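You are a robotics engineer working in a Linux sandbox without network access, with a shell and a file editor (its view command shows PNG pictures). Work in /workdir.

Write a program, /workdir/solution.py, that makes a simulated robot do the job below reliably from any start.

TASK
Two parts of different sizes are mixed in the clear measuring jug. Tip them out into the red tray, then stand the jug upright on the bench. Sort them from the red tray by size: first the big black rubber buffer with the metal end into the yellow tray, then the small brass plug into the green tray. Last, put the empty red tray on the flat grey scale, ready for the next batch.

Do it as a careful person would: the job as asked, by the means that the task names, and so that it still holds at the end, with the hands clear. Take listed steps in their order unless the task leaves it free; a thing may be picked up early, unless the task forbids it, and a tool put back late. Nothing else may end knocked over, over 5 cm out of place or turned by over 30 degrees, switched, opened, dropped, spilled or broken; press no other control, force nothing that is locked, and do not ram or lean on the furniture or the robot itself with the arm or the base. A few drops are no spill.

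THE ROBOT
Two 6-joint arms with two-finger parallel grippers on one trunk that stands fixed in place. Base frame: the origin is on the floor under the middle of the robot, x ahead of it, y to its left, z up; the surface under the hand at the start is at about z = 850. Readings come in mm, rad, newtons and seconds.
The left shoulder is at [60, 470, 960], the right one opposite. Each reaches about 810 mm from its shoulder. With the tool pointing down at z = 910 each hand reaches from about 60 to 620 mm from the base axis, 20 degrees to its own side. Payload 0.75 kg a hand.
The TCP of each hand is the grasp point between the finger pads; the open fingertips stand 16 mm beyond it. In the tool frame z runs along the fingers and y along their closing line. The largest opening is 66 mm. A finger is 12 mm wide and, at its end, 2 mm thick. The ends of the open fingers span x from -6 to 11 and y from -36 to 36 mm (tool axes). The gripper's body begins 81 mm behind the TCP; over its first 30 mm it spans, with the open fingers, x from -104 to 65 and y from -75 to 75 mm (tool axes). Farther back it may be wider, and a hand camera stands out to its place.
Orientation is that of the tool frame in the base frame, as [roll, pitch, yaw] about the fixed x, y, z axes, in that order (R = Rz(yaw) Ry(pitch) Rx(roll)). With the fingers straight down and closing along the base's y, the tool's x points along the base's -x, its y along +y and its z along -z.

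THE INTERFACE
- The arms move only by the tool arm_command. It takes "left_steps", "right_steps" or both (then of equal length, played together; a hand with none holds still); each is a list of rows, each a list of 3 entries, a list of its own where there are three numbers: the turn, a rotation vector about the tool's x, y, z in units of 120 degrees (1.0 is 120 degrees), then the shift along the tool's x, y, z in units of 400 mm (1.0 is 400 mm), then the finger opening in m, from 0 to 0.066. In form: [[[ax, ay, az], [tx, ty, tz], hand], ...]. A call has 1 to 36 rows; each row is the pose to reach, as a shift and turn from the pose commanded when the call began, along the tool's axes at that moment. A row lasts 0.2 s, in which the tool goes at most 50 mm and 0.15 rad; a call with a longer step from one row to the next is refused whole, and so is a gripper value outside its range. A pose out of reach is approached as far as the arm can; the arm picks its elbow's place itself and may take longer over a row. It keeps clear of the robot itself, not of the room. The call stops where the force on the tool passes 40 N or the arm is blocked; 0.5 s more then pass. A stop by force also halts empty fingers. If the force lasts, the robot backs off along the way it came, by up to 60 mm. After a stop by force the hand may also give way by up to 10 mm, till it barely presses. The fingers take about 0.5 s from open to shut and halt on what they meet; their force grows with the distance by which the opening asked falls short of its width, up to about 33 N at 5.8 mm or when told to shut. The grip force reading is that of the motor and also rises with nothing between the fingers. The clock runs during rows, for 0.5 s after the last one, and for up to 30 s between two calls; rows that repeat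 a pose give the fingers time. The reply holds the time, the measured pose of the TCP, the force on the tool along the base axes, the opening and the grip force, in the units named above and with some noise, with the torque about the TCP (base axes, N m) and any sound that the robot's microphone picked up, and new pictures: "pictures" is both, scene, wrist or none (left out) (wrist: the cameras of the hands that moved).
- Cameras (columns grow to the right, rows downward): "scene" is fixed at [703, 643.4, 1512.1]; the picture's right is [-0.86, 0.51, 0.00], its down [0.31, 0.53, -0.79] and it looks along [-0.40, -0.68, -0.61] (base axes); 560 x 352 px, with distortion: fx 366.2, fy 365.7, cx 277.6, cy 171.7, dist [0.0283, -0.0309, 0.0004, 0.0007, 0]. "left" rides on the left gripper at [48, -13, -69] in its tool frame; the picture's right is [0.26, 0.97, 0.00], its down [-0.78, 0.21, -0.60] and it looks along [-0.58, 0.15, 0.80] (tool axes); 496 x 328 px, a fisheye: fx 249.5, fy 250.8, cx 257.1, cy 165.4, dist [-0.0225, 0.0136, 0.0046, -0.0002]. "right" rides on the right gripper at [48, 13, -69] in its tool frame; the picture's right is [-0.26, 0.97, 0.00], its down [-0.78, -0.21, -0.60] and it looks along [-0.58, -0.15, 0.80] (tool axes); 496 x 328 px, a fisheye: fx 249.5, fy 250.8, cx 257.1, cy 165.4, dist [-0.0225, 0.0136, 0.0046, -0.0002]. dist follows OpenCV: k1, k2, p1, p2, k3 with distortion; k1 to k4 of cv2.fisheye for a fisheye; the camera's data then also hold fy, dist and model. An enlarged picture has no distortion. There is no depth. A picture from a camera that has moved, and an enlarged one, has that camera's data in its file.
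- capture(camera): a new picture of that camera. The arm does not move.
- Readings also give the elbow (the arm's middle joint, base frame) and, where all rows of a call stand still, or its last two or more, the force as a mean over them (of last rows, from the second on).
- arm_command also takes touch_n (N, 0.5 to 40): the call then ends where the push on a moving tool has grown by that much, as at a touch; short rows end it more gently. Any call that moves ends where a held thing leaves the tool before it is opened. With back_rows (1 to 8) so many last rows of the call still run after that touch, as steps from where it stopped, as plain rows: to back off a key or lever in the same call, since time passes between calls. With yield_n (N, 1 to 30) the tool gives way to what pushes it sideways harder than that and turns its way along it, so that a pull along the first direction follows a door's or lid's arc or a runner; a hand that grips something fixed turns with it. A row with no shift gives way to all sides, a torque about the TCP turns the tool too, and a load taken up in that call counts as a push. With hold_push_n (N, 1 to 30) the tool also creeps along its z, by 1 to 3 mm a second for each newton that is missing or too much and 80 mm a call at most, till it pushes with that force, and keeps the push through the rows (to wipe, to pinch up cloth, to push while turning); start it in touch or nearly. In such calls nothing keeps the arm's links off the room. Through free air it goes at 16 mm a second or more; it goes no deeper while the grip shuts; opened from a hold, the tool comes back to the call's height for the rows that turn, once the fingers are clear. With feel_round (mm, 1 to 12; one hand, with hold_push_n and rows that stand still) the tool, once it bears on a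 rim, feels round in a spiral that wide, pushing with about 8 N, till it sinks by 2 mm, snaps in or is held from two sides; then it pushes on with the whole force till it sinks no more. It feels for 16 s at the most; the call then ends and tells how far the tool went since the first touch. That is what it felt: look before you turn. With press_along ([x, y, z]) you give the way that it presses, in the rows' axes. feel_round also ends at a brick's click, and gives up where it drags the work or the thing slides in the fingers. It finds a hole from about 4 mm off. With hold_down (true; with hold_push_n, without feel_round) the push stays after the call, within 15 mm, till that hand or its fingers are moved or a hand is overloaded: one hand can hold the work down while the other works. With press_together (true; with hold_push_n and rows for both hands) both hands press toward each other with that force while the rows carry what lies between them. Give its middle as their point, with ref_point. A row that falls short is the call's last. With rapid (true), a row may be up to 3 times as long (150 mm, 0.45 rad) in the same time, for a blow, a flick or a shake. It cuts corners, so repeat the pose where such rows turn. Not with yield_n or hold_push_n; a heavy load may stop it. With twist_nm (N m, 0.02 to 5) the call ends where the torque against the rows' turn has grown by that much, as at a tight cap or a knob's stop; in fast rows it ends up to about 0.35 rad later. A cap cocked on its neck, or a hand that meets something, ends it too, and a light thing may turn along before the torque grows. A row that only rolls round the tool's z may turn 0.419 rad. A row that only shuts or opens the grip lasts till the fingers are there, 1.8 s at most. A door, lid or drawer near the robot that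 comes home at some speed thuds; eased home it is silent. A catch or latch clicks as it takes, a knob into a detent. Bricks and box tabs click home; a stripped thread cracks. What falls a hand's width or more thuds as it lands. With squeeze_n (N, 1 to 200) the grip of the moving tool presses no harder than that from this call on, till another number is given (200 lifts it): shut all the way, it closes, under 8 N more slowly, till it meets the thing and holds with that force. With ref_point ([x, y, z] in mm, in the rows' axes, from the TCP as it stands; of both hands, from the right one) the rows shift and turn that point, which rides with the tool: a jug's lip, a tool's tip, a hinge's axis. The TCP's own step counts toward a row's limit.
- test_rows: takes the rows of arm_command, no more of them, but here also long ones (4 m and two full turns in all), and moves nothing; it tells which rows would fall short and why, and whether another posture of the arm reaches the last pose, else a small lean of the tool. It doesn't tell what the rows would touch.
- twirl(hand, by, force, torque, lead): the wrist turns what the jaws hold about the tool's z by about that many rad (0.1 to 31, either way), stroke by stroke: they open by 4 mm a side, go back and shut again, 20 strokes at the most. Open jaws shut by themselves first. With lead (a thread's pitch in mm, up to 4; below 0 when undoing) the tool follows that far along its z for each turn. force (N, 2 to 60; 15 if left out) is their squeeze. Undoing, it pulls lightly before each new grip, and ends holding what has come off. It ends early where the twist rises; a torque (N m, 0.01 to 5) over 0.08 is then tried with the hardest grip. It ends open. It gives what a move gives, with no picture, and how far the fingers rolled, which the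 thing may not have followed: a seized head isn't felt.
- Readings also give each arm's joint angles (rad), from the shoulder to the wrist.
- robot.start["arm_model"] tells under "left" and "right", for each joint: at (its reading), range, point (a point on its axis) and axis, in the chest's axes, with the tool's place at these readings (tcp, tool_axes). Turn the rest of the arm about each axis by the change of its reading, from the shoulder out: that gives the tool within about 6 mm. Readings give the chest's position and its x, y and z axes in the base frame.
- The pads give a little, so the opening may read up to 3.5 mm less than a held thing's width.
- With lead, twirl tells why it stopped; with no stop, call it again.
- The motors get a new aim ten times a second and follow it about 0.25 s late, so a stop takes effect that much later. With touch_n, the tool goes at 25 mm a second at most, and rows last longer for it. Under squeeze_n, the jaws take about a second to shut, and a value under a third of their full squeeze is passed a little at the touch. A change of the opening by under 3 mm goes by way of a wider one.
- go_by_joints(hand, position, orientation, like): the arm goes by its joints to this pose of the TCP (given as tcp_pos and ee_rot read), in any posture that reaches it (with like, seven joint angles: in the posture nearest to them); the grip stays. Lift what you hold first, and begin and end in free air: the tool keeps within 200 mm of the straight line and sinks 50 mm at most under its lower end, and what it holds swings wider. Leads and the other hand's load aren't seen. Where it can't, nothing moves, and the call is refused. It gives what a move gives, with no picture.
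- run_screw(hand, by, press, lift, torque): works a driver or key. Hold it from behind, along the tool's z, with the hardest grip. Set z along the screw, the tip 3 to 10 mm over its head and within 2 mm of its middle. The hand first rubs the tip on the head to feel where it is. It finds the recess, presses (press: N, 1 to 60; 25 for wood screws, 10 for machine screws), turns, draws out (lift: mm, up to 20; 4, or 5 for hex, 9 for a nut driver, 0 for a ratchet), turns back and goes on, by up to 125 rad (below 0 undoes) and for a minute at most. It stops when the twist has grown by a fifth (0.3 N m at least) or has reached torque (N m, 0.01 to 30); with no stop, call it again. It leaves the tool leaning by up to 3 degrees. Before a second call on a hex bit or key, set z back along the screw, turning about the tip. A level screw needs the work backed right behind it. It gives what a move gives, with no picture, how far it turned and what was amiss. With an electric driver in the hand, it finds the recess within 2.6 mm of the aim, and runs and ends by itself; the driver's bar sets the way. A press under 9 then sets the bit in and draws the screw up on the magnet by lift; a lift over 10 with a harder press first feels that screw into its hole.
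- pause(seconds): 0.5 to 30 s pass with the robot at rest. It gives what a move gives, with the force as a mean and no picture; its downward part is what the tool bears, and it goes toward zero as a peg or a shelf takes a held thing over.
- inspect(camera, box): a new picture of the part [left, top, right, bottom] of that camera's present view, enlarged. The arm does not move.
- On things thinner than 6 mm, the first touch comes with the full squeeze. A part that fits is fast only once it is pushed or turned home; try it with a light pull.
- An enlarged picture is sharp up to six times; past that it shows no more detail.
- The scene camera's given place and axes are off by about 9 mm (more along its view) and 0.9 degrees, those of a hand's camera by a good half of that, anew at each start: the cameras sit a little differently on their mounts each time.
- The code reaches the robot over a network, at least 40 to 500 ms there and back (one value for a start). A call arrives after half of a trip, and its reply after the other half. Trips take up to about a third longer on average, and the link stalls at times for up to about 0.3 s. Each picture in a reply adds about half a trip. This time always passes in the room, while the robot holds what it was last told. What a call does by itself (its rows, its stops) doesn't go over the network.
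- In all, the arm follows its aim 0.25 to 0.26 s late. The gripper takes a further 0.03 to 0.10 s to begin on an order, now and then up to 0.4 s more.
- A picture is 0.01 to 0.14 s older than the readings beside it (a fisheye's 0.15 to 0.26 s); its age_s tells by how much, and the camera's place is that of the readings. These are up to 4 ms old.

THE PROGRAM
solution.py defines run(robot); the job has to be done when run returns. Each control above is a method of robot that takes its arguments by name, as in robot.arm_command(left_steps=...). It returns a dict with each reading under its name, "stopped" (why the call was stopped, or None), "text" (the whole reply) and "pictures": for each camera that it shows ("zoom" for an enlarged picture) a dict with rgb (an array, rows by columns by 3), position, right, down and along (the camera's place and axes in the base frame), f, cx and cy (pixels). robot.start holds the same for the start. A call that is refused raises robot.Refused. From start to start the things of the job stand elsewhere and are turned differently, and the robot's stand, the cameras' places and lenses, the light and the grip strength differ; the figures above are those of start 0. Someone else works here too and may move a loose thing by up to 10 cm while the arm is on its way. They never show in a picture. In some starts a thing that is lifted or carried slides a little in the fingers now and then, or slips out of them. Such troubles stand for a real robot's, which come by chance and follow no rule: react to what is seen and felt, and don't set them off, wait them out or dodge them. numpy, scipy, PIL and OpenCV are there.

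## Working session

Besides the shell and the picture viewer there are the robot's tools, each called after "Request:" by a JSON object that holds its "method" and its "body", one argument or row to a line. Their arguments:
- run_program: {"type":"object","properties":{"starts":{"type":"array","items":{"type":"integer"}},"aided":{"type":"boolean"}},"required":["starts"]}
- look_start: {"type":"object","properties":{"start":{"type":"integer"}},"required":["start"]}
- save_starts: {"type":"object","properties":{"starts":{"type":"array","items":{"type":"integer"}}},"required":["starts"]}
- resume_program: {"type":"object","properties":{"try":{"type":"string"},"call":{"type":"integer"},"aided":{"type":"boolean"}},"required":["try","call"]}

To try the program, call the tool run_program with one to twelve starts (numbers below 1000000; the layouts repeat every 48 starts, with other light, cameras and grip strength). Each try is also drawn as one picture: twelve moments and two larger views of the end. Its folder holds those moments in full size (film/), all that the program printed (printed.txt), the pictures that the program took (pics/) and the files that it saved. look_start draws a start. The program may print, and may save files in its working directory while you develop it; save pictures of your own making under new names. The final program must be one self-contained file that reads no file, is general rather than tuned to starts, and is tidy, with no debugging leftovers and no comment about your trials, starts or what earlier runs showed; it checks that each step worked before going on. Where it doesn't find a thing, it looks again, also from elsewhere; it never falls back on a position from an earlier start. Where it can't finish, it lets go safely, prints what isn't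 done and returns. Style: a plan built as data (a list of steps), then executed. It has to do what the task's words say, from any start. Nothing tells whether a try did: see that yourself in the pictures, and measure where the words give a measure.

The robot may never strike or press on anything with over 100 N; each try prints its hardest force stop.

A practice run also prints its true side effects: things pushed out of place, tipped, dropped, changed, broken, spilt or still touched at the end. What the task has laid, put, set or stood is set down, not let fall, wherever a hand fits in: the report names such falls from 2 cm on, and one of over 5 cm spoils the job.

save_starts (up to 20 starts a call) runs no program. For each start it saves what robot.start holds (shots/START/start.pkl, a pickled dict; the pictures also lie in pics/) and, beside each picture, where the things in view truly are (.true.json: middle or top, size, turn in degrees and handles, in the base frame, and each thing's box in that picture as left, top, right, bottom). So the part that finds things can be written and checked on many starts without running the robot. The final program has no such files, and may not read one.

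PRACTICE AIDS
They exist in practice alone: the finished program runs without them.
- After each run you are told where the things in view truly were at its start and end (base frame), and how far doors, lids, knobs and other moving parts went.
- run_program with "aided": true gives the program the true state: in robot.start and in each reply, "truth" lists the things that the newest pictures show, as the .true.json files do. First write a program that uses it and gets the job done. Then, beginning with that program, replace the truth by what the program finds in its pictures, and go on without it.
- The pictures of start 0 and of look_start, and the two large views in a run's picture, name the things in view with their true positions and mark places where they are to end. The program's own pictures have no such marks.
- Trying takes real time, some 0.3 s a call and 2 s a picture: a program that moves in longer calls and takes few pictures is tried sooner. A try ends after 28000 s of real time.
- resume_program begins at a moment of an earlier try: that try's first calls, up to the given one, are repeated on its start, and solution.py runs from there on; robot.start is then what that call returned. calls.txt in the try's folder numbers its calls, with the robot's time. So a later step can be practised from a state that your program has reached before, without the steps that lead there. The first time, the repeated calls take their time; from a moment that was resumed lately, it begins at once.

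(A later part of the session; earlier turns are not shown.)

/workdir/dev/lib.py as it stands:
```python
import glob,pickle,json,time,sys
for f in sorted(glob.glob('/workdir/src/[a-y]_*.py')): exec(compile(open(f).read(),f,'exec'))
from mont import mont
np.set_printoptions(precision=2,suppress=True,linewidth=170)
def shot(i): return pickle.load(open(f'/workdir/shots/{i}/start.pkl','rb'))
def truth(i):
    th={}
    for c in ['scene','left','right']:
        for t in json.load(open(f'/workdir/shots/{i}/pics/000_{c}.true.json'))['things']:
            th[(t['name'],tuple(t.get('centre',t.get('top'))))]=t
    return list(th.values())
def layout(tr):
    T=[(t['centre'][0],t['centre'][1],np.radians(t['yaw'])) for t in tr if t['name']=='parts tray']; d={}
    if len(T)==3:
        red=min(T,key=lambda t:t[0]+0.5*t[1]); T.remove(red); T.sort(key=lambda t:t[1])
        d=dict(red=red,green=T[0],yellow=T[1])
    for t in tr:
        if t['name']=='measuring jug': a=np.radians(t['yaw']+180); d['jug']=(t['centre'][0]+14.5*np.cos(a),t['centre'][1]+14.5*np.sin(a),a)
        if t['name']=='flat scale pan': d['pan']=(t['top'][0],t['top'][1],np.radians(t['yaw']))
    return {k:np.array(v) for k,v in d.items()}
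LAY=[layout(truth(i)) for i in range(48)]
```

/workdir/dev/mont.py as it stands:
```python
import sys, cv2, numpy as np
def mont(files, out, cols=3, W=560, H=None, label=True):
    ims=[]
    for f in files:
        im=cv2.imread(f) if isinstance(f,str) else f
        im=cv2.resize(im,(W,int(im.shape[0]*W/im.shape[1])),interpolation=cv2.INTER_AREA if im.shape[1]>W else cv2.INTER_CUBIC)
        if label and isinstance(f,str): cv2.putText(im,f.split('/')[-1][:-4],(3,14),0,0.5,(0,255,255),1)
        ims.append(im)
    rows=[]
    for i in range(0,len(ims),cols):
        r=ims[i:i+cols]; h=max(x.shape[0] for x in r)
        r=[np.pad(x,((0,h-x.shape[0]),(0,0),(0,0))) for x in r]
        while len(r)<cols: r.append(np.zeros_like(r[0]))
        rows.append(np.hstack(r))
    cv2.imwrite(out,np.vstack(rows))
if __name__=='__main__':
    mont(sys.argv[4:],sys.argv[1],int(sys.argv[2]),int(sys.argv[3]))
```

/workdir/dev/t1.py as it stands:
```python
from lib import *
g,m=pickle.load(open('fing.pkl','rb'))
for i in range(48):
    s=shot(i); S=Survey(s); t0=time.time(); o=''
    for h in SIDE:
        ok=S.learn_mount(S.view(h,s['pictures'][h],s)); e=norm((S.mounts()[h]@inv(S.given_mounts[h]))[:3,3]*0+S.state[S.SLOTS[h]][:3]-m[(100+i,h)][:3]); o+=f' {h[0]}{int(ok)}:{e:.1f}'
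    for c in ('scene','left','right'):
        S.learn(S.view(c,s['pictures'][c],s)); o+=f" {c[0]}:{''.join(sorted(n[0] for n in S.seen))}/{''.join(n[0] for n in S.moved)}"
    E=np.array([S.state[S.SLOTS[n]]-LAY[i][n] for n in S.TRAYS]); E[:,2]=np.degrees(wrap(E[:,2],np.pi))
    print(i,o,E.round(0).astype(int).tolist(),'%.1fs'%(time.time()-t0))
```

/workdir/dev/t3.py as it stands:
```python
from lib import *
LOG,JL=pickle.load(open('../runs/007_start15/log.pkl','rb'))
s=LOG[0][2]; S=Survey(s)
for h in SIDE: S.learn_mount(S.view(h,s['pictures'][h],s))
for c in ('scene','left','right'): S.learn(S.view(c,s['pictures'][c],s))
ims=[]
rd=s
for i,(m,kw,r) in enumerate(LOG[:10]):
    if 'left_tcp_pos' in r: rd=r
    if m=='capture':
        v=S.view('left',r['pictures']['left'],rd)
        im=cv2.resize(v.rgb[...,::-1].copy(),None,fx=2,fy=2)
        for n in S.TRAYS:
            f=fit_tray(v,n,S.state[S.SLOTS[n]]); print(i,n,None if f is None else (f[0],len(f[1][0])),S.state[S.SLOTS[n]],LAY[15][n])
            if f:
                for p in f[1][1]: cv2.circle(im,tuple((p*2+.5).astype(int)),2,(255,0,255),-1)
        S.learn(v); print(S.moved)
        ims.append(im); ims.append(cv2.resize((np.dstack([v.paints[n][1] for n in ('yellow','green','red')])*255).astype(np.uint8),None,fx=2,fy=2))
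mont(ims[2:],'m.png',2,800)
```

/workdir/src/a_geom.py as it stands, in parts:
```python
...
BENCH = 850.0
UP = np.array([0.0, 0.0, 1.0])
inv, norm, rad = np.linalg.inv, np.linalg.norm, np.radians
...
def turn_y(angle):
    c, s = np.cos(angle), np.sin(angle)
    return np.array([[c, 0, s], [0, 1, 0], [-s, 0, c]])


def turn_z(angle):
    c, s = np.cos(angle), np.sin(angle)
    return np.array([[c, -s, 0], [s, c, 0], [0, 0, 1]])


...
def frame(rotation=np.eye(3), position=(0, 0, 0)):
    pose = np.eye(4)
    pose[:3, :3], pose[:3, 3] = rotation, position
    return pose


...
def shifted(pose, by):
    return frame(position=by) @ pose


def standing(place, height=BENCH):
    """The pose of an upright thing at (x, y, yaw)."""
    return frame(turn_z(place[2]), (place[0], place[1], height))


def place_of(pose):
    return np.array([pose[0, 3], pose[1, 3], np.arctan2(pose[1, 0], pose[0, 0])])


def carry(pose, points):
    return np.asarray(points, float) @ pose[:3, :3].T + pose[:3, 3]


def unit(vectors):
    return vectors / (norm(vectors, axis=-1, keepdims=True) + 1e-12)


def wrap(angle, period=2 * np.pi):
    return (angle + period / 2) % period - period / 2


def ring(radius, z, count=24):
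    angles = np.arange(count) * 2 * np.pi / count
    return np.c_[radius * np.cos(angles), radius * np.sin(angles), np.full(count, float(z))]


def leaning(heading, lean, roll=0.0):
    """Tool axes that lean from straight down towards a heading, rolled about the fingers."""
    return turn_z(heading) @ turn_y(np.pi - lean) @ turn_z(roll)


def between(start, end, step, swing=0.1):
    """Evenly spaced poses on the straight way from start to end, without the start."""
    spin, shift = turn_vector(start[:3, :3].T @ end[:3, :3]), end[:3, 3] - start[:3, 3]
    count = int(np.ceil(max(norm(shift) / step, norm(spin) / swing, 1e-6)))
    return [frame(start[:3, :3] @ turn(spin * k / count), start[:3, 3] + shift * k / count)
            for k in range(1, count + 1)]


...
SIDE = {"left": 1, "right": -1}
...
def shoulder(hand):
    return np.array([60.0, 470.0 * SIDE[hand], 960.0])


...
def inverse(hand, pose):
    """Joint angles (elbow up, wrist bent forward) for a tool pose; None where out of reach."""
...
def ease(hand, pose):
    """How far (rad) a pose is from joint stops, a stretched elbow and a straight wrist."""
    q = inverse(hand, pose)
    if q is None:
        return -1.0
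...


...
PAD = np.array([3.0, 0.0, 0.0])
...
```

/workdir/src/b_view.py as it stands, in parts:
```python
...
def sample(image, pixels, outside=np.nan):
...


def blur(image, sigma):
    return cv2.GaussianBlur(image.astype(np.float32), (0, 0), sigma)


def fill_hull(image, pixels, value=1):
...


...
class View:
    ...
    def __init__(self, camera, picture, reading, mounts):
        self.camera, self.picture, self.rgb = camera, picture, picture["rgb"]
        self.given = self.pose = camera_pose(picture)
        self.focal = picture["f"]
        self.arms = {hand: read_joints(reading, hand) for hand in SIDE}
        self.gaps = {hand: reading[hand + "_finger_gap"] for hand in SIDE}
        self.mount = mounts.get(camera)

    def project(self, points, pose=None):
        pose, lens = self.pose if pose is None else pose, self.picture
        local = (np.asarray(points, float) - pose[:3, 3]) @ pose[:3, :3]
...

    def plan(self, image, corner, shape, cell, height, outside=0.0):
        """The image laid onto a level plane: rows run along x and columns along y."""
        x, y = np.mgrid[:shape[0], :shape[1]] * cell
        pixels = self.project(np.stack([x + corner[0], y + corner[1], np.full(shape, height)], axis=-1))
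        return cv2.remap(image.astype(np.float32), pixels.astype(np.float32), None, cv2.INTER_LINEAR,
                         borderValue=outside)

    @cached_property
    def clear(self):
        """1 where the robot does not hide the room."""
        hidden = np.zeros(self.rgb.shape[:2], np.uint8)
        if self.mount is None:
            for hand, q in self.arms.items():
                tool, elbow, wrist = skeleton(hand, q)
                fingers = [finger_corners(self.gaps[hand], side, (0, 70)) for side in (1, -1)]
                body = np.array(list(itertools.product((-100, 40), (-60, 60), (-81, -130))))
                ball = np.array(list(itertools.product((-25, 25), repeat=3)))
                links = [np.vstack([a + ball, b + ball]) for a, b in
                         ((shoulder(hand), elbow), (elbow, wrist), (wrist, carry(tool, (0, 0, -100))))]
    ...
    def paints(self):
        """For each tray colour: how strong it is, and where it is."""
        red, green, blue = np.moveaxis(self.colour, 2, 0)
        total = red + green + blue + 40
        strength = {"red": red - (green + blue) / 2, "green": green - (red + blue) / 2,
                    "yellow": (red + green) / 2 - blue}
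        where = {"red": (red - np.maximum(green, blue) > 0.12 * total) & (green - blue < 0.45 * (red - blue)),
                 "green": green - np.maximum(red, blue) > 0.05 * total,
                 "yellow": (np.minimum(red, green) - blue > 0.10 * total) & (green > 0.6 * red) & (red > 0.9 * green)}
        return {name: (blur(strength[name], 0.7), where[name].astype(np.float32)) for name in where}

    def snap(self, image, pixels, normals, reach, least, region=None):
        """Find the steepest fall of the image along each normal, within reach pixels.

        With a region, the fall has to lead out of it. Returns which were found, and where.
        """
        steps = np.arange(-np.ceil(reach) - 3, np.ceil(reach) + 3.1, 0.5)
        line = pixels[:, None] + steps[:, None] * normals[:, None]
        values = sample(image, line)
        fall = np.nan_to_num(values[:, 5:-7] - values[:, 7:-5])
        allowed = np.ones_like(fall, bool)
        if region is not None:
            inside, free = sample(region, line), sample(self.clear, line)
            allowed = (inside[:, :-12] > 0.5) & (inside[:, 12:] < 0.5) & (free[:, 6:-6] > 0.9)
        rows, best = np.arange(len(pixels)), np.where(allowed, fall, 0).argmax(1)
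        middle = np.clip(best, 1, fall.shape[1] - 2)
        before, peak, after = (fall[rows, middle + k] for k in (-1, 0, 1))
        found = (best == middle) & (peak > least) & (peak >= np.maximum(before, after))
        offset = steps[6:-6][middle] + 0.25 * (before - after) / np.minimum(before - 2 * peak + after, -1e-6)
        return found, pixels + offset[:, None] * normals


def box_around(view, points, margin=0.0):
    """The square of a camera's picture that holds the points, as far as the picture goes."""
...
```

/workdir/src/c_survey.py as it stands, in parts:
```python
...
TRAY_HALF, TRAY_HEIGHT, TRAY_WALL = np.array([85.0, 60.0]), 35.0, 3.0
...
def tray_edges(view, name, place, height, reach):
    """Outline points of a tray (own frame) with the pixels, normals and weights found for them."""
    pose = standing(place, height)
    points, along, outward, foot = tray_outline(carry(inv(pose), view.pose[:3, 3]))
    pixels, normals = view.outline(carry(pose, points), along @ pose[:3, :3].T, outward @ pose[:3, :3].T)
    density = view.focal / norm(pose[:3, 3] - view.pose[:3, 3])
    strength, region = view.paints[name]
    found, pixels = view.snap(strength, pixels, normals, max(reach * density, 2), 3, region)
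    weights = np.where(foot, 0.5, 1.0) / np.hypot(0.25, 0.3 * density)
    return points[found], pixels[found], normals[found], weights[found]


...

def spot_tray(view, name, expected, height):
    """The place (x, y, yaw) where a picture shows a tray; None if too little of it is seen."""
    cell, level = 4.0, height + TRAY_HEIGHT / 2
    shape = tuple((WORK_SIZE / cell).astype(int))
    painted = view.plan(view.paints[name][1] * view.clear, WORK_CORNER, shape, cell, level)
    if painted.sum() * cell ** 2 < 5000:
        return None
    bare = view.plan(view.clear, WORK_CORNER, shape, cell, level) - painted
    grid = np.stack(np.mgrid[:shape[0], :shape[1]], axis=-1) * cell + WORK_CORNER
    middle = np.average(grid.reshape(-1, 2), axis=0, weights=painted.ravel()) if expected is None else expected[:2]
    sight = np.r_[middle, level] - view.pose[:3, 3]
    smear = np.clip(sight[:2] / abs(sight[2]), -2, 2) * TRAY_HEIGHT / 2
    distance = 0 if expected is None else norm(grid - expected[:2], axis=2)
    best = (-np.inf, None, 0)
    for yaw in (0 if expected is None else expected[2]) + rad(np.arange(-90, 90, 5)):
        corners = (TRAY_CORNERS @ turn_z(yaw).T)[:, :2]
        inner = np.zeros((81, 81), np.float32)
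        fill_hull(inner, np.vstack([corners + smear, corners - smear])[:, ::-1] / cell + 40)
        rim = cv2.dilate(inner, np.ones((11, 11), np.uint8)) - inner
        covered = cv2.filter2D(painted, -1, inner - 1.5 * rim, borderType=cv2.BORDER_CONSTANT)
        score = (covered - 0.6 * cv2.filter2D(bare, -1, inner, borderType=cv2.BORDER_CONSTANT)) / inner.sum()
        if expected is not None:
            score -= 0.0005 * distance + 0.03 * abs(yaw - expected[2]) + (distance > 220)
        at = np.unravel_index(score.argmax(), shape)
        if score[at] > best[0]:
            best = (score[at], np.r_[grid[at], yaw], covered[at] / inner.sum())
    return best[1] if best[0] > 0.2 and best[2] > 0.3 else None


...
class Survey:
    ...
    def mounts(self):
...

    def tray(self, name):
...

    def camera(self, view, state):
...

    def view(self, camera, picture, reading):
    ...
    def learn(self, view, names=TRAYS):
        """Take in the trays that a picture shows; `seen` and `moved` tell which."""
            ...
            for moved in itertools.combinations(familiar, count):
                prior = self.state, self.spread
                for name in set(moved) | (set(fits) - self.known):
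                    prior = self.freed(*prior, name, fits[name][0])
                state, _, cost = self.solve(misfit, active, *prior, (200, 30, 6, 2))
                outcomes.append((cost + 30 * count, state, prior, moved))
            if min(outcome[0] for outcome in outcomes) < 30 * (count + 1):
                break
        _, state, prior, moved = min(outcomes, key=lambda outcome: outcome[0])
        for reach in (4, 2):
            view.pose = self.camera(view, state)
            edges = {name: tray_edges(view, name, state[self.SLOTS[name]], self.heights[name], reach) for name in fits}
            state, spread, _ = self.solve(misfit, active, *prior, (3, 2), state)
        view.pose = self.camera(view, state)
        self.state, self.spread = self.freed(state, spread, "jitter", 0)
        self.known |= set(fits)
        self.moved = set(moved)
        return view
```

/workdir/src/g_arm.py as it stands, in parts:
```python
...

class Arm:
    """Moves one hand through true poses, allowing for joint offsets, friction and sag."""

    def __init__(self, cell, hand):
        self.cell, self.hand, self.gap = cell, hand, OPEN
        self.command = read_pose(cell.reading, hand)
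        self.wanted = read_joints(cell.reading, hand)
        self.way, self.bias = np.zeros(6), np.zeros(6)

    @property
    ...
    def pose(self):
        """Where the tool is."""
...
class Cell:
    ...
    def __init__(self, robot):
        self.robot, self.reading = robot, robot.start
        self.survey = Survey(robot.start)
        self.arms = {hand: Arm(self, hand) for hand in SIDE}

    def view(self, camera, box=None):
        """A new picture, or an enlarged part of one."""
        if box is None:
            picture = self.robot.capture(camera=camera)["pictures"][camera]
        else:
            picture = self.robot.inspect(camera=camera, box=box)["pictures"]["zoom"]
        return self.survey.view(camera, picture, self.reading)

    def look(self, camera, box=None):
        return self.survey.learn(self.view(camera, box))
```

View /workdir/dev/m.png

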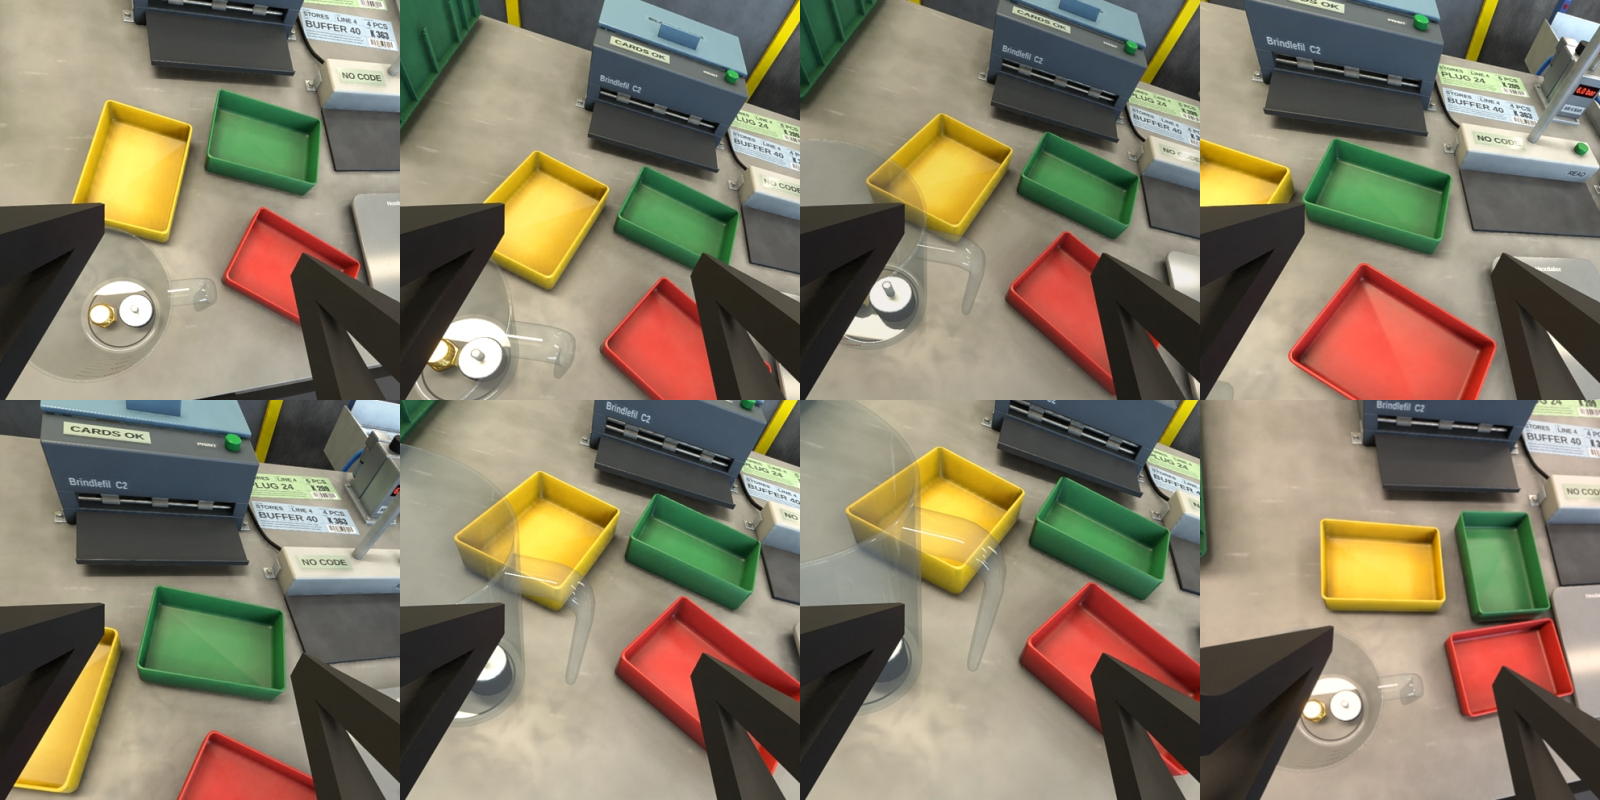

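```bash
cd /workdir; python - <<'E'
import re
p='src/b_view.py'; s=open(p).read()
s=s.replace('''        self.mount = mounts.get(camera)

''','''        self.mount = mounts.get(camera)
        self.blinds = []

''')
s=s.replace('''    @cached_property
    def clear(self):
        """1 where the robot does not hide the room."""
''','''    def mask(self, *solids):
        """1 where any of these convex solids, each given by its points, appears."""
        image = np.zeros(self.rgb.shape[:2], np.uint8)
        for points in solids:
            ahead = unit(points - self.pose[:3, 3]) @ self.pose[:3, 2] > 0.2
            if ahead.sum() > 2:
                fill_hull(image, self.project(points[ahead]))
        return image.astype(np.float32)

    @cached_property
    def plain(self):
        """1 where neither the robot nor one of the blinds is in the way."""
        return self.clear * (1 - self.mask(*self.blinds))

    @cached_property
    def clear(self):
        """1 where the robot does not hide the room."""
''')
s=s.replace('''                 "green": green - np.maximum(red, blue) > 0.05 * total,''','''                 "green": (green - red > 0.07 * total) & (green - blue > 0.02 * total),''')
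s=s.replace('''        return {name: (blur(strength[name], 0.7), where[name].astype(np.float32)) for name in where}''',
'''        patch = np.ones((2 * int(min(0.02 * self.focal, 8)) + 1,) * 2, np.uint8)
        whole = {name: cv2.morphologyEx(cv2.medianBlur(where[name].astype(np.uint8), 3), cv2.MORPH_CLOSE, patch)
                 for name in where}
        return {name: (blur(strength[name], 0.7), whole[name].astype(np.float32)) for name in where}''')
s=s.replace("sample(region, line), sample(self.clear, line)","sample(region, line), sample(self.plain, line)")
open(p,'w').write(s)
p='src/c_survey.py'; s=open(p).read()
s=s.replace('''    weights = np.where(foot''','''    others = sum(paint[1] for other, paint in view.paints.items() if other != name)
    found &= ~foot | (sample(others, pixels + max(3, 2 * density) * normals, 0) < 0.5)
    weights = np.where(foot''')
s=s.replace("view.plan(view.paints[name][1] * view.clear,","view.plan(view.paints[name][1] * view.plain,")
s=s.replace("bare = view.plan(view.clear,","bare = view.plan(view.plain,")
s=s.replace('''def spot_tray(''','''def tray_solid(margin=0.0):
    """Points along the edges of a tray, grown by a margin."""
    side = np.linspace(-1, 1, 7)
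    return np.array([(x * (TRAY_HALF[0] + margin), y * (TRAY_HALF[1] + margin), z) for x in side for y in side
                     for z in (0, TRAY_HEIGHT + margin) if max(abs(x), abs(y)) == 1])


def stray_paint(view, name, old, new):
    """The share of a tray's paint, seen at a new pose, that it could not show at its old one."""
    paint = view.paints[name][1] * view.plain * view.mask(carry(new, tray_solid()))
    return (paint * (1 - view.mask(carry(old, tray_solid(2))))).sum() / (paint.sum() + 1)


def spot_tray(''')
old=s[s.index("        _, state, prior, moved = min(outcomes"):s.index("        for reach in (4, 2):\n            view.pose")]
new='''        _, state, prior, moved = min(outcomes, key=lambda outcome: outcome[0])
        view.pose = self.camera(view, state)
        misread = [name for name in moved if stray_paint(
            view, name, self.tray(name), standing(state[self.SLOTS[name]], self.heights[name])) < 0.015]
        if misread:
            view.pose = self.camera(view, self.state)
            return self.learn(view, [name for name in fits if name not in misread])
'''
s=s.replace(old,new)
open(p,'w').write(s)
E
cd dev; python t3.py; python t1.py | cut -c1-130
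```

```text
3 red (array([393.11,  -7.92,  -1.5 ]), 64) [392.73  -9.15  -1.5 ] [387.   -9.   -1.5]
3 green (array([560.08, -32.76,  -0.01]), 29) [557.11 -33.5   -0.01] [551.   -33.    -0.02]
3 yellow (array([562.21, 158.39,   1.48]), 55) [563.14 157.24   1.48] [555.   155.     1.48]
set()
5 red (array([400.53, -10.33,  -1.49]), 38) [393.98  -6.29  -1.5 ] [387.   -9.   -1.5]
5 green (array([573.6 , -36.5 ,  -0.01]), 51) [558.19 -30.9   -0.01] [551.   -33.    -0.02]
5 yellow (array([572.18, 157.82,   1.49]), 63) [563.64 158.85   1.48] [555.   155.     1.48]
set()
7 red (array([392.75,  -8.03,  -1.51]), 42) [394.5   -6.79  -1.5 ] [387.   -9.   -1.5]
7 green (array([560.49, -34.62,  -0.03]), 44) [559.19 -31.05  -0.01] [551.   -33.    -0.02]
7 yellow (array([580.77, 155.  ,   1.46]), 29) [563.34 158.47   1.49] [555.   155.     1.48]
set()
0  l1:1.0 r1:0.2 s:gry/ l:ry/ r:/ [[5, -5, 0], [5, -6, 0], [7, -5, -1]] 5.7s
1  l1:1.6 r1:0.7 s:gry/ l:ry/ r:/ [[-1, -2, 0], [0, -3, 0], [2, 0, 0]] 5.6s
2  l1:0.9 r1:0.8 s:gry/ l:ry/ r:gr/ [[2, -3, 0], [5, -5, -1], [5, 0, 0]] 6.8s
3  l1:1.3 r1:0.9 s:gry/ l:ry/ r:gr/ [[-3, 7, 0], [-1, 8, 0], [-3, 11, 0]] 7.2s
4  l1:1.4 r1:1.2 s:gry/ l:ry/ r:gr/ [[2, -10, 0], [3, -9, 0], [2, -7, 0]] 6.6s
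5  l1:0.8 r1:0.7 s:gry/ l:ry/ r:gr/ [[5, -3, 0], [7, -2, 0], [6, 0, 0]] 7.3s
6  l1:1.0 r1:1.3 s:gy/ l:ry/ r:gr/ [[-5, -7, 1], [-5, -3, 1], [-7, 0, 1]] 7.3s
7  l1:1.3 r1:1.0 s:gry/ l:ry/ r:/ [[1, -2, 0], [1, -4, -1], [2, -1, -1]] 6.3s
8  l1:1.2 r1:0.2 s:gry/ l:ry/ r:gr/ [[3, -8, -1], [4, -11, 0], [5, -8, -1]] 7.6s
9  l1:1.2 r1:0.4 s:gry/ l:ry/ r:gr/ [[1, -3, 1], [2, -2, 0], [0, 1, 0]] 8.1s
10  l1:1.2 r1:0.7 s:gry/ l:ry/ r:gr/ [[-7, -5, 0], [-5, -6, -1], [-3, -3, 0]] 7.6s
11  l1:0.8 r1:0.9 s:gry/ l:ry/ r:/ [[0, -9, 0], [1, -9, 0], [2, -5, 0]] 5.9s
12  l1:1.6 r1:0.7 s:gy/ l:ry/ r:/ [[-1, -2, 0], [0, -9, -1], [2, -1, -1]] 5.5s
13  l1:1.0 r1:0.4 s:gry/ l:ry/ r:/ [[6, -5, 0], [9, -6, 0], [8, -1, 0]] 6.7s
14  l1:0.9 r1:0.7 s:gry/ l:ry/ r:/ [[5, -5, 0], [5, -7, 0], [6, -3, 0]] 6.8s
15  l1:0.8 r1:0.5 s:gry/ l:ry/ r:gr/ [[6, 0, 0], [6, 0, 0], [8, 2, 0]] 7.1s
16  l1:1.2 r1:1.1 s:gry/ l:ry/ r:/ [[8, -4, 0], [8, -4, -1], [7, -3, 0]] 6.4s
17  l1:0.9 r1:0.7 s:gry/ l:ry/ r:/ [[-1, -22, 0], [2, -21, 1], [2, -17, 1]] 5.2s
18  l1:1.4 r1:1.0 s:gry/ l:ry/ r:gr/ [[2, -4, 0], [2, -3, 1], [0, -1, 1]] 6.6s
19  l1:1.1 r1:1.4 s:gry/ l:ry/ r:gr/ [[9, -3, 0], [10, -2, 0], [9, 1, 0]] 6.7s
20  l1:1.3 r1:0.5 s:gry/ l:ry/ r:gr/ [[-2, -4, 0], [1, -4, 0], [0, -1, 0]] 6.6s
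21  l1:1.2 r1:0.5 s:gry/ l:ry/ r:/ [[-2, -1, -1], [2, -1, 1], [-1, 3, 0]] 5.3s
22  l1:1.3 r1:0.6 s:gy/ l:ry/ r:gr/ [[2, -1, 0], [5, -2, 0], [3, 2, 0]] 6.5s
23  l1:1.7 r1:0.9 s:gry/ l:ry/ r:gr/ [[4, -2, 1], [5, 3, 1], [1, 6, 0]] 6.8s
24  l1:1.4 r1:0.5 s:gry/ l:ry/ r:/ [[-4, -4, -1], [-3, -6, -1], [1, -2, -1]] 6.2s
25  l1:0.9 r1:0.7 s:gry/ l:ry/ r:/ [[1, 1, 0], [5, -1, 0], [3, 3, 0]] 6.1s
26  l1:0.7 r1:0.3 s:gry/ l:ry/ r:gr/g [[2, -1, 0], [2, 2, 0], [2, 2, 0]] 7.2s
27  l1:1.0 r1:0.6 s:gry/ l:ry/ r:/ [[1, -4, 0], [3, -4, 0], [3, -1, 0]] 5.5s
28  l1:1.2 r1:0.2 s:gry/ l:ry/ r:/ [[-9, -8, -1], [-5, -11, -1], [-4, -6, -1]] 5.6s
29  l1:0.5 r1:0.9 s:gry/ l:ry/ r:gr/ [[-1, 2, 0], [1, 3, 0], [0, 6, 0]] 6.7s
30  l1:17.8 r1:0.3 s:gry/ l:ry/ r:gr/ [[-12, -3, -1], [-9, -5, -1], [-7, 0, -1]] 6.3s
31  l1:1.3 r1:0.3 s:gry/ l:ry/ r:gr/ [[6, 3, 0], [8, 0, 0], [11, 4, -1]] 6.3s
32  l1:1.1 r1:0.2 s:gry/ l:ry/ r:gr/ [[5, -6, -1], [6, -8, -1], [8, -5, 0]] 6.3s
33  l1:0.7 r1:20.0 s:gry/ l:ry/ r:/ [[-1, -8, 0], [1, -8, 0], [0, -4, 1]] 5.6s
34  l1:0.8 r1:0.5 s:gry/ l:ry/ r:r/ [[12, -8, 0], [12, -5, 0], [9, -4, 1]] 5.8s
35  l1:1.0 r1:0.9 s:gry/ l:ry/ r:gr/ [[4, 2, 0], [6, 2, 0], [6, 5, 0]] 6.1s
36  l1:1.2 r1:1.2 s:gry/ l:r/ r:gr/ [[8, -8, 0], [9, -7, 1], [9, -4, 0]] 7.1s
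37  l1:0.5 r1:0.6 s:gry/ l:ry/ r:gr/ [[-6, -6, 0], [-4, -7, 0], [-3, -3, 0]] 5.7s
38  l1:1.2 r1:0.7 s:gry/ l:ry/ r:gr/ [[0, -8, 1], [1, -8, 0], [1, -5, 0]] 5.6s
39  l1:0.9 r1:1.8 s:gry/ l:ry/ r:gr/ [[3, -7, 0], [5, -6, 0], [4, -5, 0]] 5.2s
40  l1:1.4 r1:0.8 s:gry/ l:ry/ r:gr/ [[-5, -4, 0], [-4, -2, 1], [-4, 2, 1]] 6.5s
41  l1:0.9 r1:1.0 s:gry/ l:ry/ r:gr/ [[1, -1, -1], [2, -1, 0], [3, 1, 0]] 6.3s
42  l1:1.3 r1:0.6 s:gry/ l:y/ r:gr/ [[4, -5, 0], [5, -5, 0], [6, -3, 0]] 5.8s
43  l1:1.3 r1:0.3 s:gy/ l:ry/ r:gr/ [[-3, 0, 0], [-1, -4, 0], [1, -1, -1]] 6.5s
44  l1:1.3 r1:0.4 s:gry/ l:ry/ r:gr/ [[-1, -9, 0], [0, -10, 0], [3, -7, 0]] 7.1s
45  l1:1.8 r1:0.8 s:gry/ l:ry/ r:/ [[-16, -11, -1], [-14, -13, 0], [-11, -11, 0]] 6.7s
46  l1:1.2 r1:12.2 s:gry/ l:ry/ r:/ [[0, 0, -1], [0, 1, -1], [1, 4, -1]] 6.9s
47  l1:0.7 r1:1.0 s:gry/ l:ry/ r:/ [[13, -22, 0], [16, -19, 1], [14, -14, 1]] 6.1s
```

```bash
cd /workdir; python - <<'E'
p='src/g_arm.py'; s=open(p).read()
s=s.replace('''class Arm:
''','''def peering(hand, axes, point, distance):
    """The tool pose with these axes whose camera has a point in free view at that distance."""
    eye, sight = np.array([48.0, -13 * SIDE[hand], -69]), unit(np.array([-0.36, 0.07 * SIDE[hand], 0.93]))
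    return frame(axes, point - axes @ (eye + distance * sight))


def heading_to(hand, point):
    return np.arctan2(*(point[:2] - shoulder(hand)[:2])[::-1])


class Arm:
''')
s=s.replace('''        self.arms = {hand: Arm(self, hand) for hand in SIDE}
''','''        self.arms = {hand: Arm(self, hand) for hand in SIDE}
        self.blinds = []
''')
s=s.replace('''        return self.survey.view(camera, picture, self.reading)
''','''        view = self.survey.view(camera, picture, self.reading)
        view.blinds = self.blinds
        return view
''')
s=s.replace('''    def look(self, camera, box=None):
        return self.survey.learn(self.view(camera, box))
''','''    def look(self, camera, box=None):
        return self.survey.learn(self.view(camera, box))

    def enlarge(self, view, points):
        """An enlarged picture of these points, from where the view was just taken."""
        close = self.view(view.camera, box_around(view, points))
        close.pose = view.pose @ inv(view.given) @ close.given
        return close
''')
open(p,'w').write(s)
E
cat > src/h_pour.py <<'E'
# ---------------------------------------------------------------- carrying and tipping the jug

JUG_BODY = np.vstack([ring(47.5, 0), ring(54, 75), ring(60, 145), [(73, 0, 145)]])
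JUG_HANDLE = np.array(list(itertools.product((-100, -55), (-11, 11), (35, 85, 133))), float)
JUG_LIP, JUG_GRIP = np.array([66.0, 0, 145]), np.array([-95.0, 0, 90])
JUG_CLEAR = BENCH + TRAY_HEIGHT + 15
SAFE_TILT, FULL_TILT = rad(65), rad(125)


def handle_grip(side):
    """The tool's pose in the jug's frame: across the handle from one side, camera on top."""
    return frame(leaning(-side * np.pi / 2, rad(60), np.pi), JUG_GRIP) @ frame(position=(0, 0, 3) - PAD)


def aloft(jug):
    """The jug's pose at the height where it passes over trays, though it droops from its handle."""
    lowest = carry(jug, JUG_BODY)[:, 2].min() - 20 * max(jug[2, 2], 0) ** 2
    return shifted(jug, (JUG_CLEAR - lowest) * UP)


def tipped(tray, azimuth, tilt):
    """The jug tilted towards an azimuth, with its lip inside the near wall of a tray."""
    way = turn_z(azimuth)[:, 0]
    room = (TRAY_HALF / np.maximum(abs(way @ tray[:3, :2]), 1e-6)).min()
    axes = turn_z(azimuth) @ turn_y(tilt)
    return aloft(frame(axes, tray[:3, 3] - min(room - 30, 50) * way - axes @ JUG_LIP))


def jug_way(start, end, held):
    """Tool poses that carry the jug from one pose to another over everything on the bench."""
    return [aloft(tool @ inv(held)) @ held for tool in between(start @ held, end @ held, 22, 0.08)]


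def pour_azimuth(hand, jug, tray, held):
    """The way to tip that the arm does most easily, preferably square to a wall; with its merit."""
    def merit(azimuth):
        poses = [tipped(tray, azimuth, tilt) @ held for tilt in np.linspace(SAFE_TILT, FULL_TILT + 0.2, 5)]
        least = min(ease(hand, pose) for pose in poses)
        if least > 0:
            least = min([least] + [ease(hand, pose) for pose in jug_way(aloft(jug), poses[0] @ inv(held), held)[::2]])
        return min(least, 0.3) - 0.2 * abs(wrap(azimuth - place_of(tray)[2], np.pi / 2)) if least > 0 else -1

    return max((merit(azimuth), azimuth) for azimuth in rad(np.arange(0, 360, 5)))[::-1]


E
cat > dev/t5.py <<'E'
from lib import *
for i in range(48):
    l=LAY[i]; J=standing(l['jug']); T=standing(l['red']); t0=time.time()
    a,m=pour_azimuth('left',J,T,handle_grip(1))
    P=[aloft(J)@handle_grip(1)]+jug_way(aloft(J),tipped(T,a,SAFE_TILT),handle_grip(1))+[tipped(T,a,t)@handle_grip(1) for t in np.linspace(SAFE_TILT,FULL_TILT,20)]
    Q=np.array([inverse('left',p) for p in P])
    print(i,round(np.degrees(a)),'%.2f'%m,'off-square',round(np.degrees(wrap(a-l['red'][2],np.pi/2))),'ease %.2f'%min(ease('left',p) for p in P),'dq %.2f'%abs(np.diff(Q,axis=0)).max(),len(P),round(np.degrees(l['jug'][2])),end=' | ' if i%2==0 else '\n')
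print(time.time()-t0)
E
cd dev; python t5.py
```

```text
0 70 0.29 off-square 3 ease 0.33 dq 0.15 37 90 | 1 80 0.30 off-square 0 ease 0.44 dq 0.14 37 90
2 80 0.30 off-square 0 ease 0.31 dq 0.14 37 90 | 3 70 0.24 off-square 14 ease 0.26 dq 0.19 36 90
4 65 0.13 off-square -39 ease 0.27 dq 0.18 37 90 | 5 70 0.27 off-square 8 ease 0.35 dq 0.16 36 90
6 60 0.12 off-square -15 ease 0.13 dq 0.24 37 90 | 7 80 0.29 off-square -2 ease 0.44 dq 0.13 36 90
8 90 0.29 off-square 0 ease 0.29 dq 0.14 37 90 | 9 70 0.13 off-square -15 ease 0.18 dq 0.21 36 90
10 80 0.29 off-square -4 ease 0.33 dq 0.16 36 90 | 11 75 0.29 off-square 3 ease 0.36 dq 0.15 36 90
12 85 0.30 off-square 0 ease 0.36 dq 0.13 36 90 | 13 95 0.28 off-square -6 ease 0.30 dq 0.12 36 90
14 85 0.19 off-square -29 ease 0.29 dq 0.14 36 90 | 15 75 0.21 off-square -19 ease 0.27 dq 0.19 37 90
16 80 0.27 off-square -10 ease 0.31 dq 0.14 36 90 | 17 100 0.29 off-square -2 ease 0.36 dq 0.13 36 90
18 75 0.30 off-square -1 ease 0.42 dq 0.15 37 90 | 19 65 0.16 off-square 41 ease 0.33 dq 0.16 37 90
20 80 0.24 off-square -18 ease 0.31 dq 0.15 36 90 | 21 80 0.27 off-square -10 ease 0.31 dq 0.14 36 90
22 70 0.23 off-square 0 ease 0.23 dq 0.18 36 90 | 23 70 0.15 off-square -22 ease 0.19 dq 0.21 36 90
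24 80 0.24 off-square -13 ease 0.29 dq 0.14 37 90 | 25 75 0.29 off-square -2 ease 0.44 dq 0.14 37 90
26 70 0.29 off-square 4 ease 0.30 dq 0.17 36 90 | 27 90 0.30 off-square 0 ease 0.36 dq 0.12 37 90
28 80 0.30 off-square 1 ease 0.33 dq 0.14 36 90 | 29 80 0.24 off-square -18 ease 0.31 dq 0.14 36 90
30 70 0.08 off-square -34 ease 0.18 dq 0.22 36 90 | 31 15 -0.01 off-square -3 ease -0.00 dq 5.97 42 90
32 70 0.17 off-square 37 ease 0.33 dq 0.17 36 90 | 33 70 0.23 off-square 19 ease 0.36 dq 0.16 37 90
34 85 0.30 off-square 1 ease 0.39 dq 0.13 37 90 | 35 75 0.20 off-square -16 ease 0.25 dq 0.19 37 90
36 60 0.17 off-square -5 ease 0.17 dq 0.22 37 90 | 37 60 0.05 off-square 16 ease 0.07 dq 0.28 37 90
38 65 0.13 off-square -23 ease 0.18 dq 0.22 37 90 | 39 65 0.19 off-square -29 ease 0.26 dq 0.19 37 90
40 95 0.29 off-square 2 ease 0.33 dq 0.12 36 90 | 41 75 0.23 off-square 19 ease 0.32 dq 0.17 36 90
42 60 -0.08 off-square -30 ease -0.01 dq 0.36 37 90 | 43 70 0.26 off-square -7 ease 0.28 dq 0.16 37 90
44 70 0.13 off-square -31 ease 0.24 dq 0.19 36 90 | 45 80 0.28 off-square 5 ease 0.35 dq 0.16 36 90
46 70 0.19 off-square 32 ease 0.36 dq 0.15 36 90 | 47 90 0.30 off-square -1 ease 0.38 dq 0.12 36 90
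0.2119126319885254
```

```bash
cd /workdir/dev; cat > t5.py <<'E'
from lib import *
def show(i,a,G):
    l=LAY[i]; J=standing(l['jug']); T=standing(l['red'])
    P=[aloft(J)@G]+jug_way(aloft(J),tipped(T,a,SAFE_TILT),G)+[tipped(T,a,t)@G for t in np.linspace(SAFE_TILT,FULL_TILT+.2,6)]
    for p in P[::4]+P[-6:]: print('  ',p[:3,3].round(0),inverse('left',p),'%.2f'%ease('left',p))
for i in (31,42):
    print(i,LAY[i]['jug'],LAY[i]['red']); show(i,rad(60),handle_grip(1))
E
python t5.py
```

```text
31 [375.   149.5    1.57] [ 311.   -110.      0.31]
   [ 376.   54. 1006.] [ 1.24  0.36  1.6  -1.16  1.1  -1.37] 0.55
   [ 341.  -19. 1039.] [ 1.31  0.38  1.43 -1.06  1.   -1.33] 0.46
   [ 306.  -93. 1061.] [ 1.37  0.46  1.26 -1.    0.86 -1.23] 0.38
   [ 270. -167. 1071.] [ 1.42  0.58  1.07 -1.02  0.7  -1.06] 0.29
   [ 235. -241. 1071.] [ 1.45  0.79  0.8  -1.09  0.54 -0.85] 0.15
   [ 262. -196. 1071.] [ 1.37  0.62  1.31 -2.43  0.5   0.96] 0.25
   [ 226. -259. 1069.] [ 1.46  0.87  0.7  -1.1   0.5  -0.81] 0.10
   [ 243. -230. 1057.] [ 1.42  0.72  1.09 -1.9   0.4   0.23] 0.15
   [ 262. -196. 1071.] [ 1.37  0.62  1.31 -2.43  0.5   0.96] 0.25
   [ 284. -160. 1078.] [ 1.31  0.55  1.49 -2.68  0.68  1.43] 0.37
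   [ 305. -123. 1074.] [ 1.26  0.54  1.62 -2.79  0.9   1.77] 0.27
   [ 325.  -88. 1059.] [ 1.22  0.56  1.72 -2.81  1.12  2.04] 0.24
42 [372.   149.5    1.57] [ 392.   -100.     -1.57]
   [ 373.   54. 1006.] [ 1.25  0.36  1.6  -1.16  1.11 -1.37] 0.55
   [ 357.  -21. 1040.] [ 1.28  0.39  1.4  -1.05  0.96 -1.35] 0.45
   [ 340.  -97. 1063.] [ 1.3   0.49  1.21 -0.96  0.78 -1.28] 0.35
   [ 324. -173. 1072.] [ 1.31  0.64  0.99 -0.92  0.58 -1.16] 0.25
   [ 307. -249. 1069.] [ 1.32  0.9   0.63 -0.88  0.4  -1.04] 0.07
   [ 365. -150. 1078.] [ 1.15  0.61  1.39 -2.92  0.59  1.64] 0.13
   [ 307. -249. 1069.] [ 1.32  0.9   0.63 -0.88  0.4  -1.04] 0.07
   [ 324. -220. 1057.] [ 1.27  0.76  1.02 -2.02  0.25  0.32] 0.00
   [ 343. -186. 1071.] [ 1.21  0.66  1.23 -2.7   0.39  1.21] 0.14
   [ 365. -150. 1078.] [ 1.15  0.61  1.39 -2.92  0.59  1.64] 0.13
   [ 386. -113. 1074.] [ 1.09  0.6   1.51 -2.99  0.82  1.93] 0.07
   [ 406.  -78. 1059.] [ 1.05  0.63  1.6  -2.98  1.03  2.17] 0.07
```

```bash
cd /workdir; python - <<'E'
p='src/h_pour.py'; s=open(p).read()
s=s[:s.index('def tipped(')]+'''def tipped(tray, azimuth, twist, tilt):
    """The jug, twisted about its axis and tilted towards an azimuth, its lip inside a tray's near wall."""
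    way = turn_z(azimuth)[:, 0]
    room = (TRAY_HALF / np.maximum(abs(way @ tray[:3, :2]), 1e-6)).min()
    axes = turn_z(azimuth) @ turn_y(tilt)
    return aloft(frame(axes @ turn_z(twist), tray[:3, 3] - min(room - 30, 50) * way - axes @ JUG_LIP))


def jug_way(start, end, held):
    """Tool poses that carry the jug from one pose to another over everything on the bench."""
    return [aloft(tool @ inv(held)) @ held for tool in between(start @ held, end @ held, 22, 0.08)]


def plan_pour(hand, jug, tray, held):
    """The merit, azimuth and twist of the easiest way to tip, preferably by the spout and square to a wall."""
    def merit(azimuth, twist):
        poses = [tipped(tray, azimuth, twist, tilt) for tilt in np.linspace(SAFE_TILT, FULL_TILT + 0.1, 7)]
        least = min(ease(hand, pose @ held) for pose in poses)
        if least > 0:
            least = min(least, *(ease(hand, pose) for pose in jug_way(aloft(jug), poses[0], held)[::2]))
        if least <= 0:
            return -1.0
        return min(least, 0.2) + 0.2 * min(least, 0.4) - 0.12 * abs(wrap(azimuth - place_of(tray)[2], np.pi / 2)) - 0.2 * abs(twist)

    return max((merit(*way), *way) for way in itertools.product(rad(np.arange(0, 360, 5)), rad([0, -25, 25])))


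'''
s=s.replace("np.array([66.0, 0, 145])","np.array([64.0, 0, 145])")
open(p,'w').write(s)
E
cat > dev/t5.py <<'E'
from lib import *
for i in range(48):
    l=LAY[i]; J=standing(l['jug']); T=standing(l['red']); t0=time.time()
    m,a,tw=plan_pour('left',J,T,handle_grip(1))
    P=[aloft(J)@handle_grip(1)]+jug_way(aloft(J),tipped(T,a,tw,SAFE_TILT),handle_grip(1))+[tipped(T,a,tw,t)@handle_grip(1) for t in np.linspace(SAFE_TILT,FULL_TILT,20)]
    print(i,round(np.degrees(a)),round(np.degrees(tw)),'sq',round(np.degrees(wrap(a-l['red'][2],np.pi/2))),'%.2f'%min(ease('left',p) for p in P),end=' | ' if i%6<5 else '\n')
print(time.time()-t0)
E
cd dev; python t5.py
```

```text
0 75 0 sq 8 0.44 | 1 80 0 sq 0 0.44 | 2 75 0 sq -5 0.37 | 3 70 0 sq 14 0.26 | 4 70 0 sq -34 0.22 | 5 70 0 sq 8 0.35
6 70 -25 sq -5 0.31 | 7 80 0 sq -2 0.44 | 8 85 0 sq -5 0.35 | 9 70 0 sq -15 0.19 | 10 80 0 sq -4 0.34 | 11 75 0 sq 3 0.36
12 85 0 sq 0 0.36 | 13 95 0 sq -6 0.30 | 14 90 0 sq -24 0.24 | 15 75 0 sq -19 0.27 | 16 75 0 sq -15 0.37 | 17 100 0 sq -2 0.36
18 75 0 sq -1 0.42 | 19 65 0 sq 41 0.33 | 20 75 0 sq -23 0.35 | 21 75 0 sq -15 0.37 | 22 70 0 sq 0 0.23 | 23 70 0 sq -22 0.19
24 80 0 sq -13 0.29 | 25 75 0 sq -2 0.44 | 26 70 0 sq 4 0.30 | 27 90 0 sq 0 0.36 | 28 75 0 sq -4 0.39 | 29 75 0 sq -23 0.37
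30 70 0 sq -34 0.18 | 31 20 25 sq 2 0.24 | 32 70 0 sq 37 0.33 | 33 70 0 sq 19 0.36 | 34 85 0 sq 1 0.39 | 35 75 0 sq -16 0.26
36 60 0 sq -5 0.17 | 37 65 -25 sq 21 0.26 | 38 65 0 sq -23 0.18 | 39 70 0 sq -24 0.24 | 40 90 0 sq -3 0.38 | 41 75 0 sq 19 0.32
42 70 -25 sq -20 0.21 | 43 70 0 sq -7 0.29 | 44 70 0 sq -31 0.24 | 45 80 0 sq 5 0.35 | 46 70 0 sq 32 0.36 | 47 90 0 sq -1 0.38
0.4913158416748047
```

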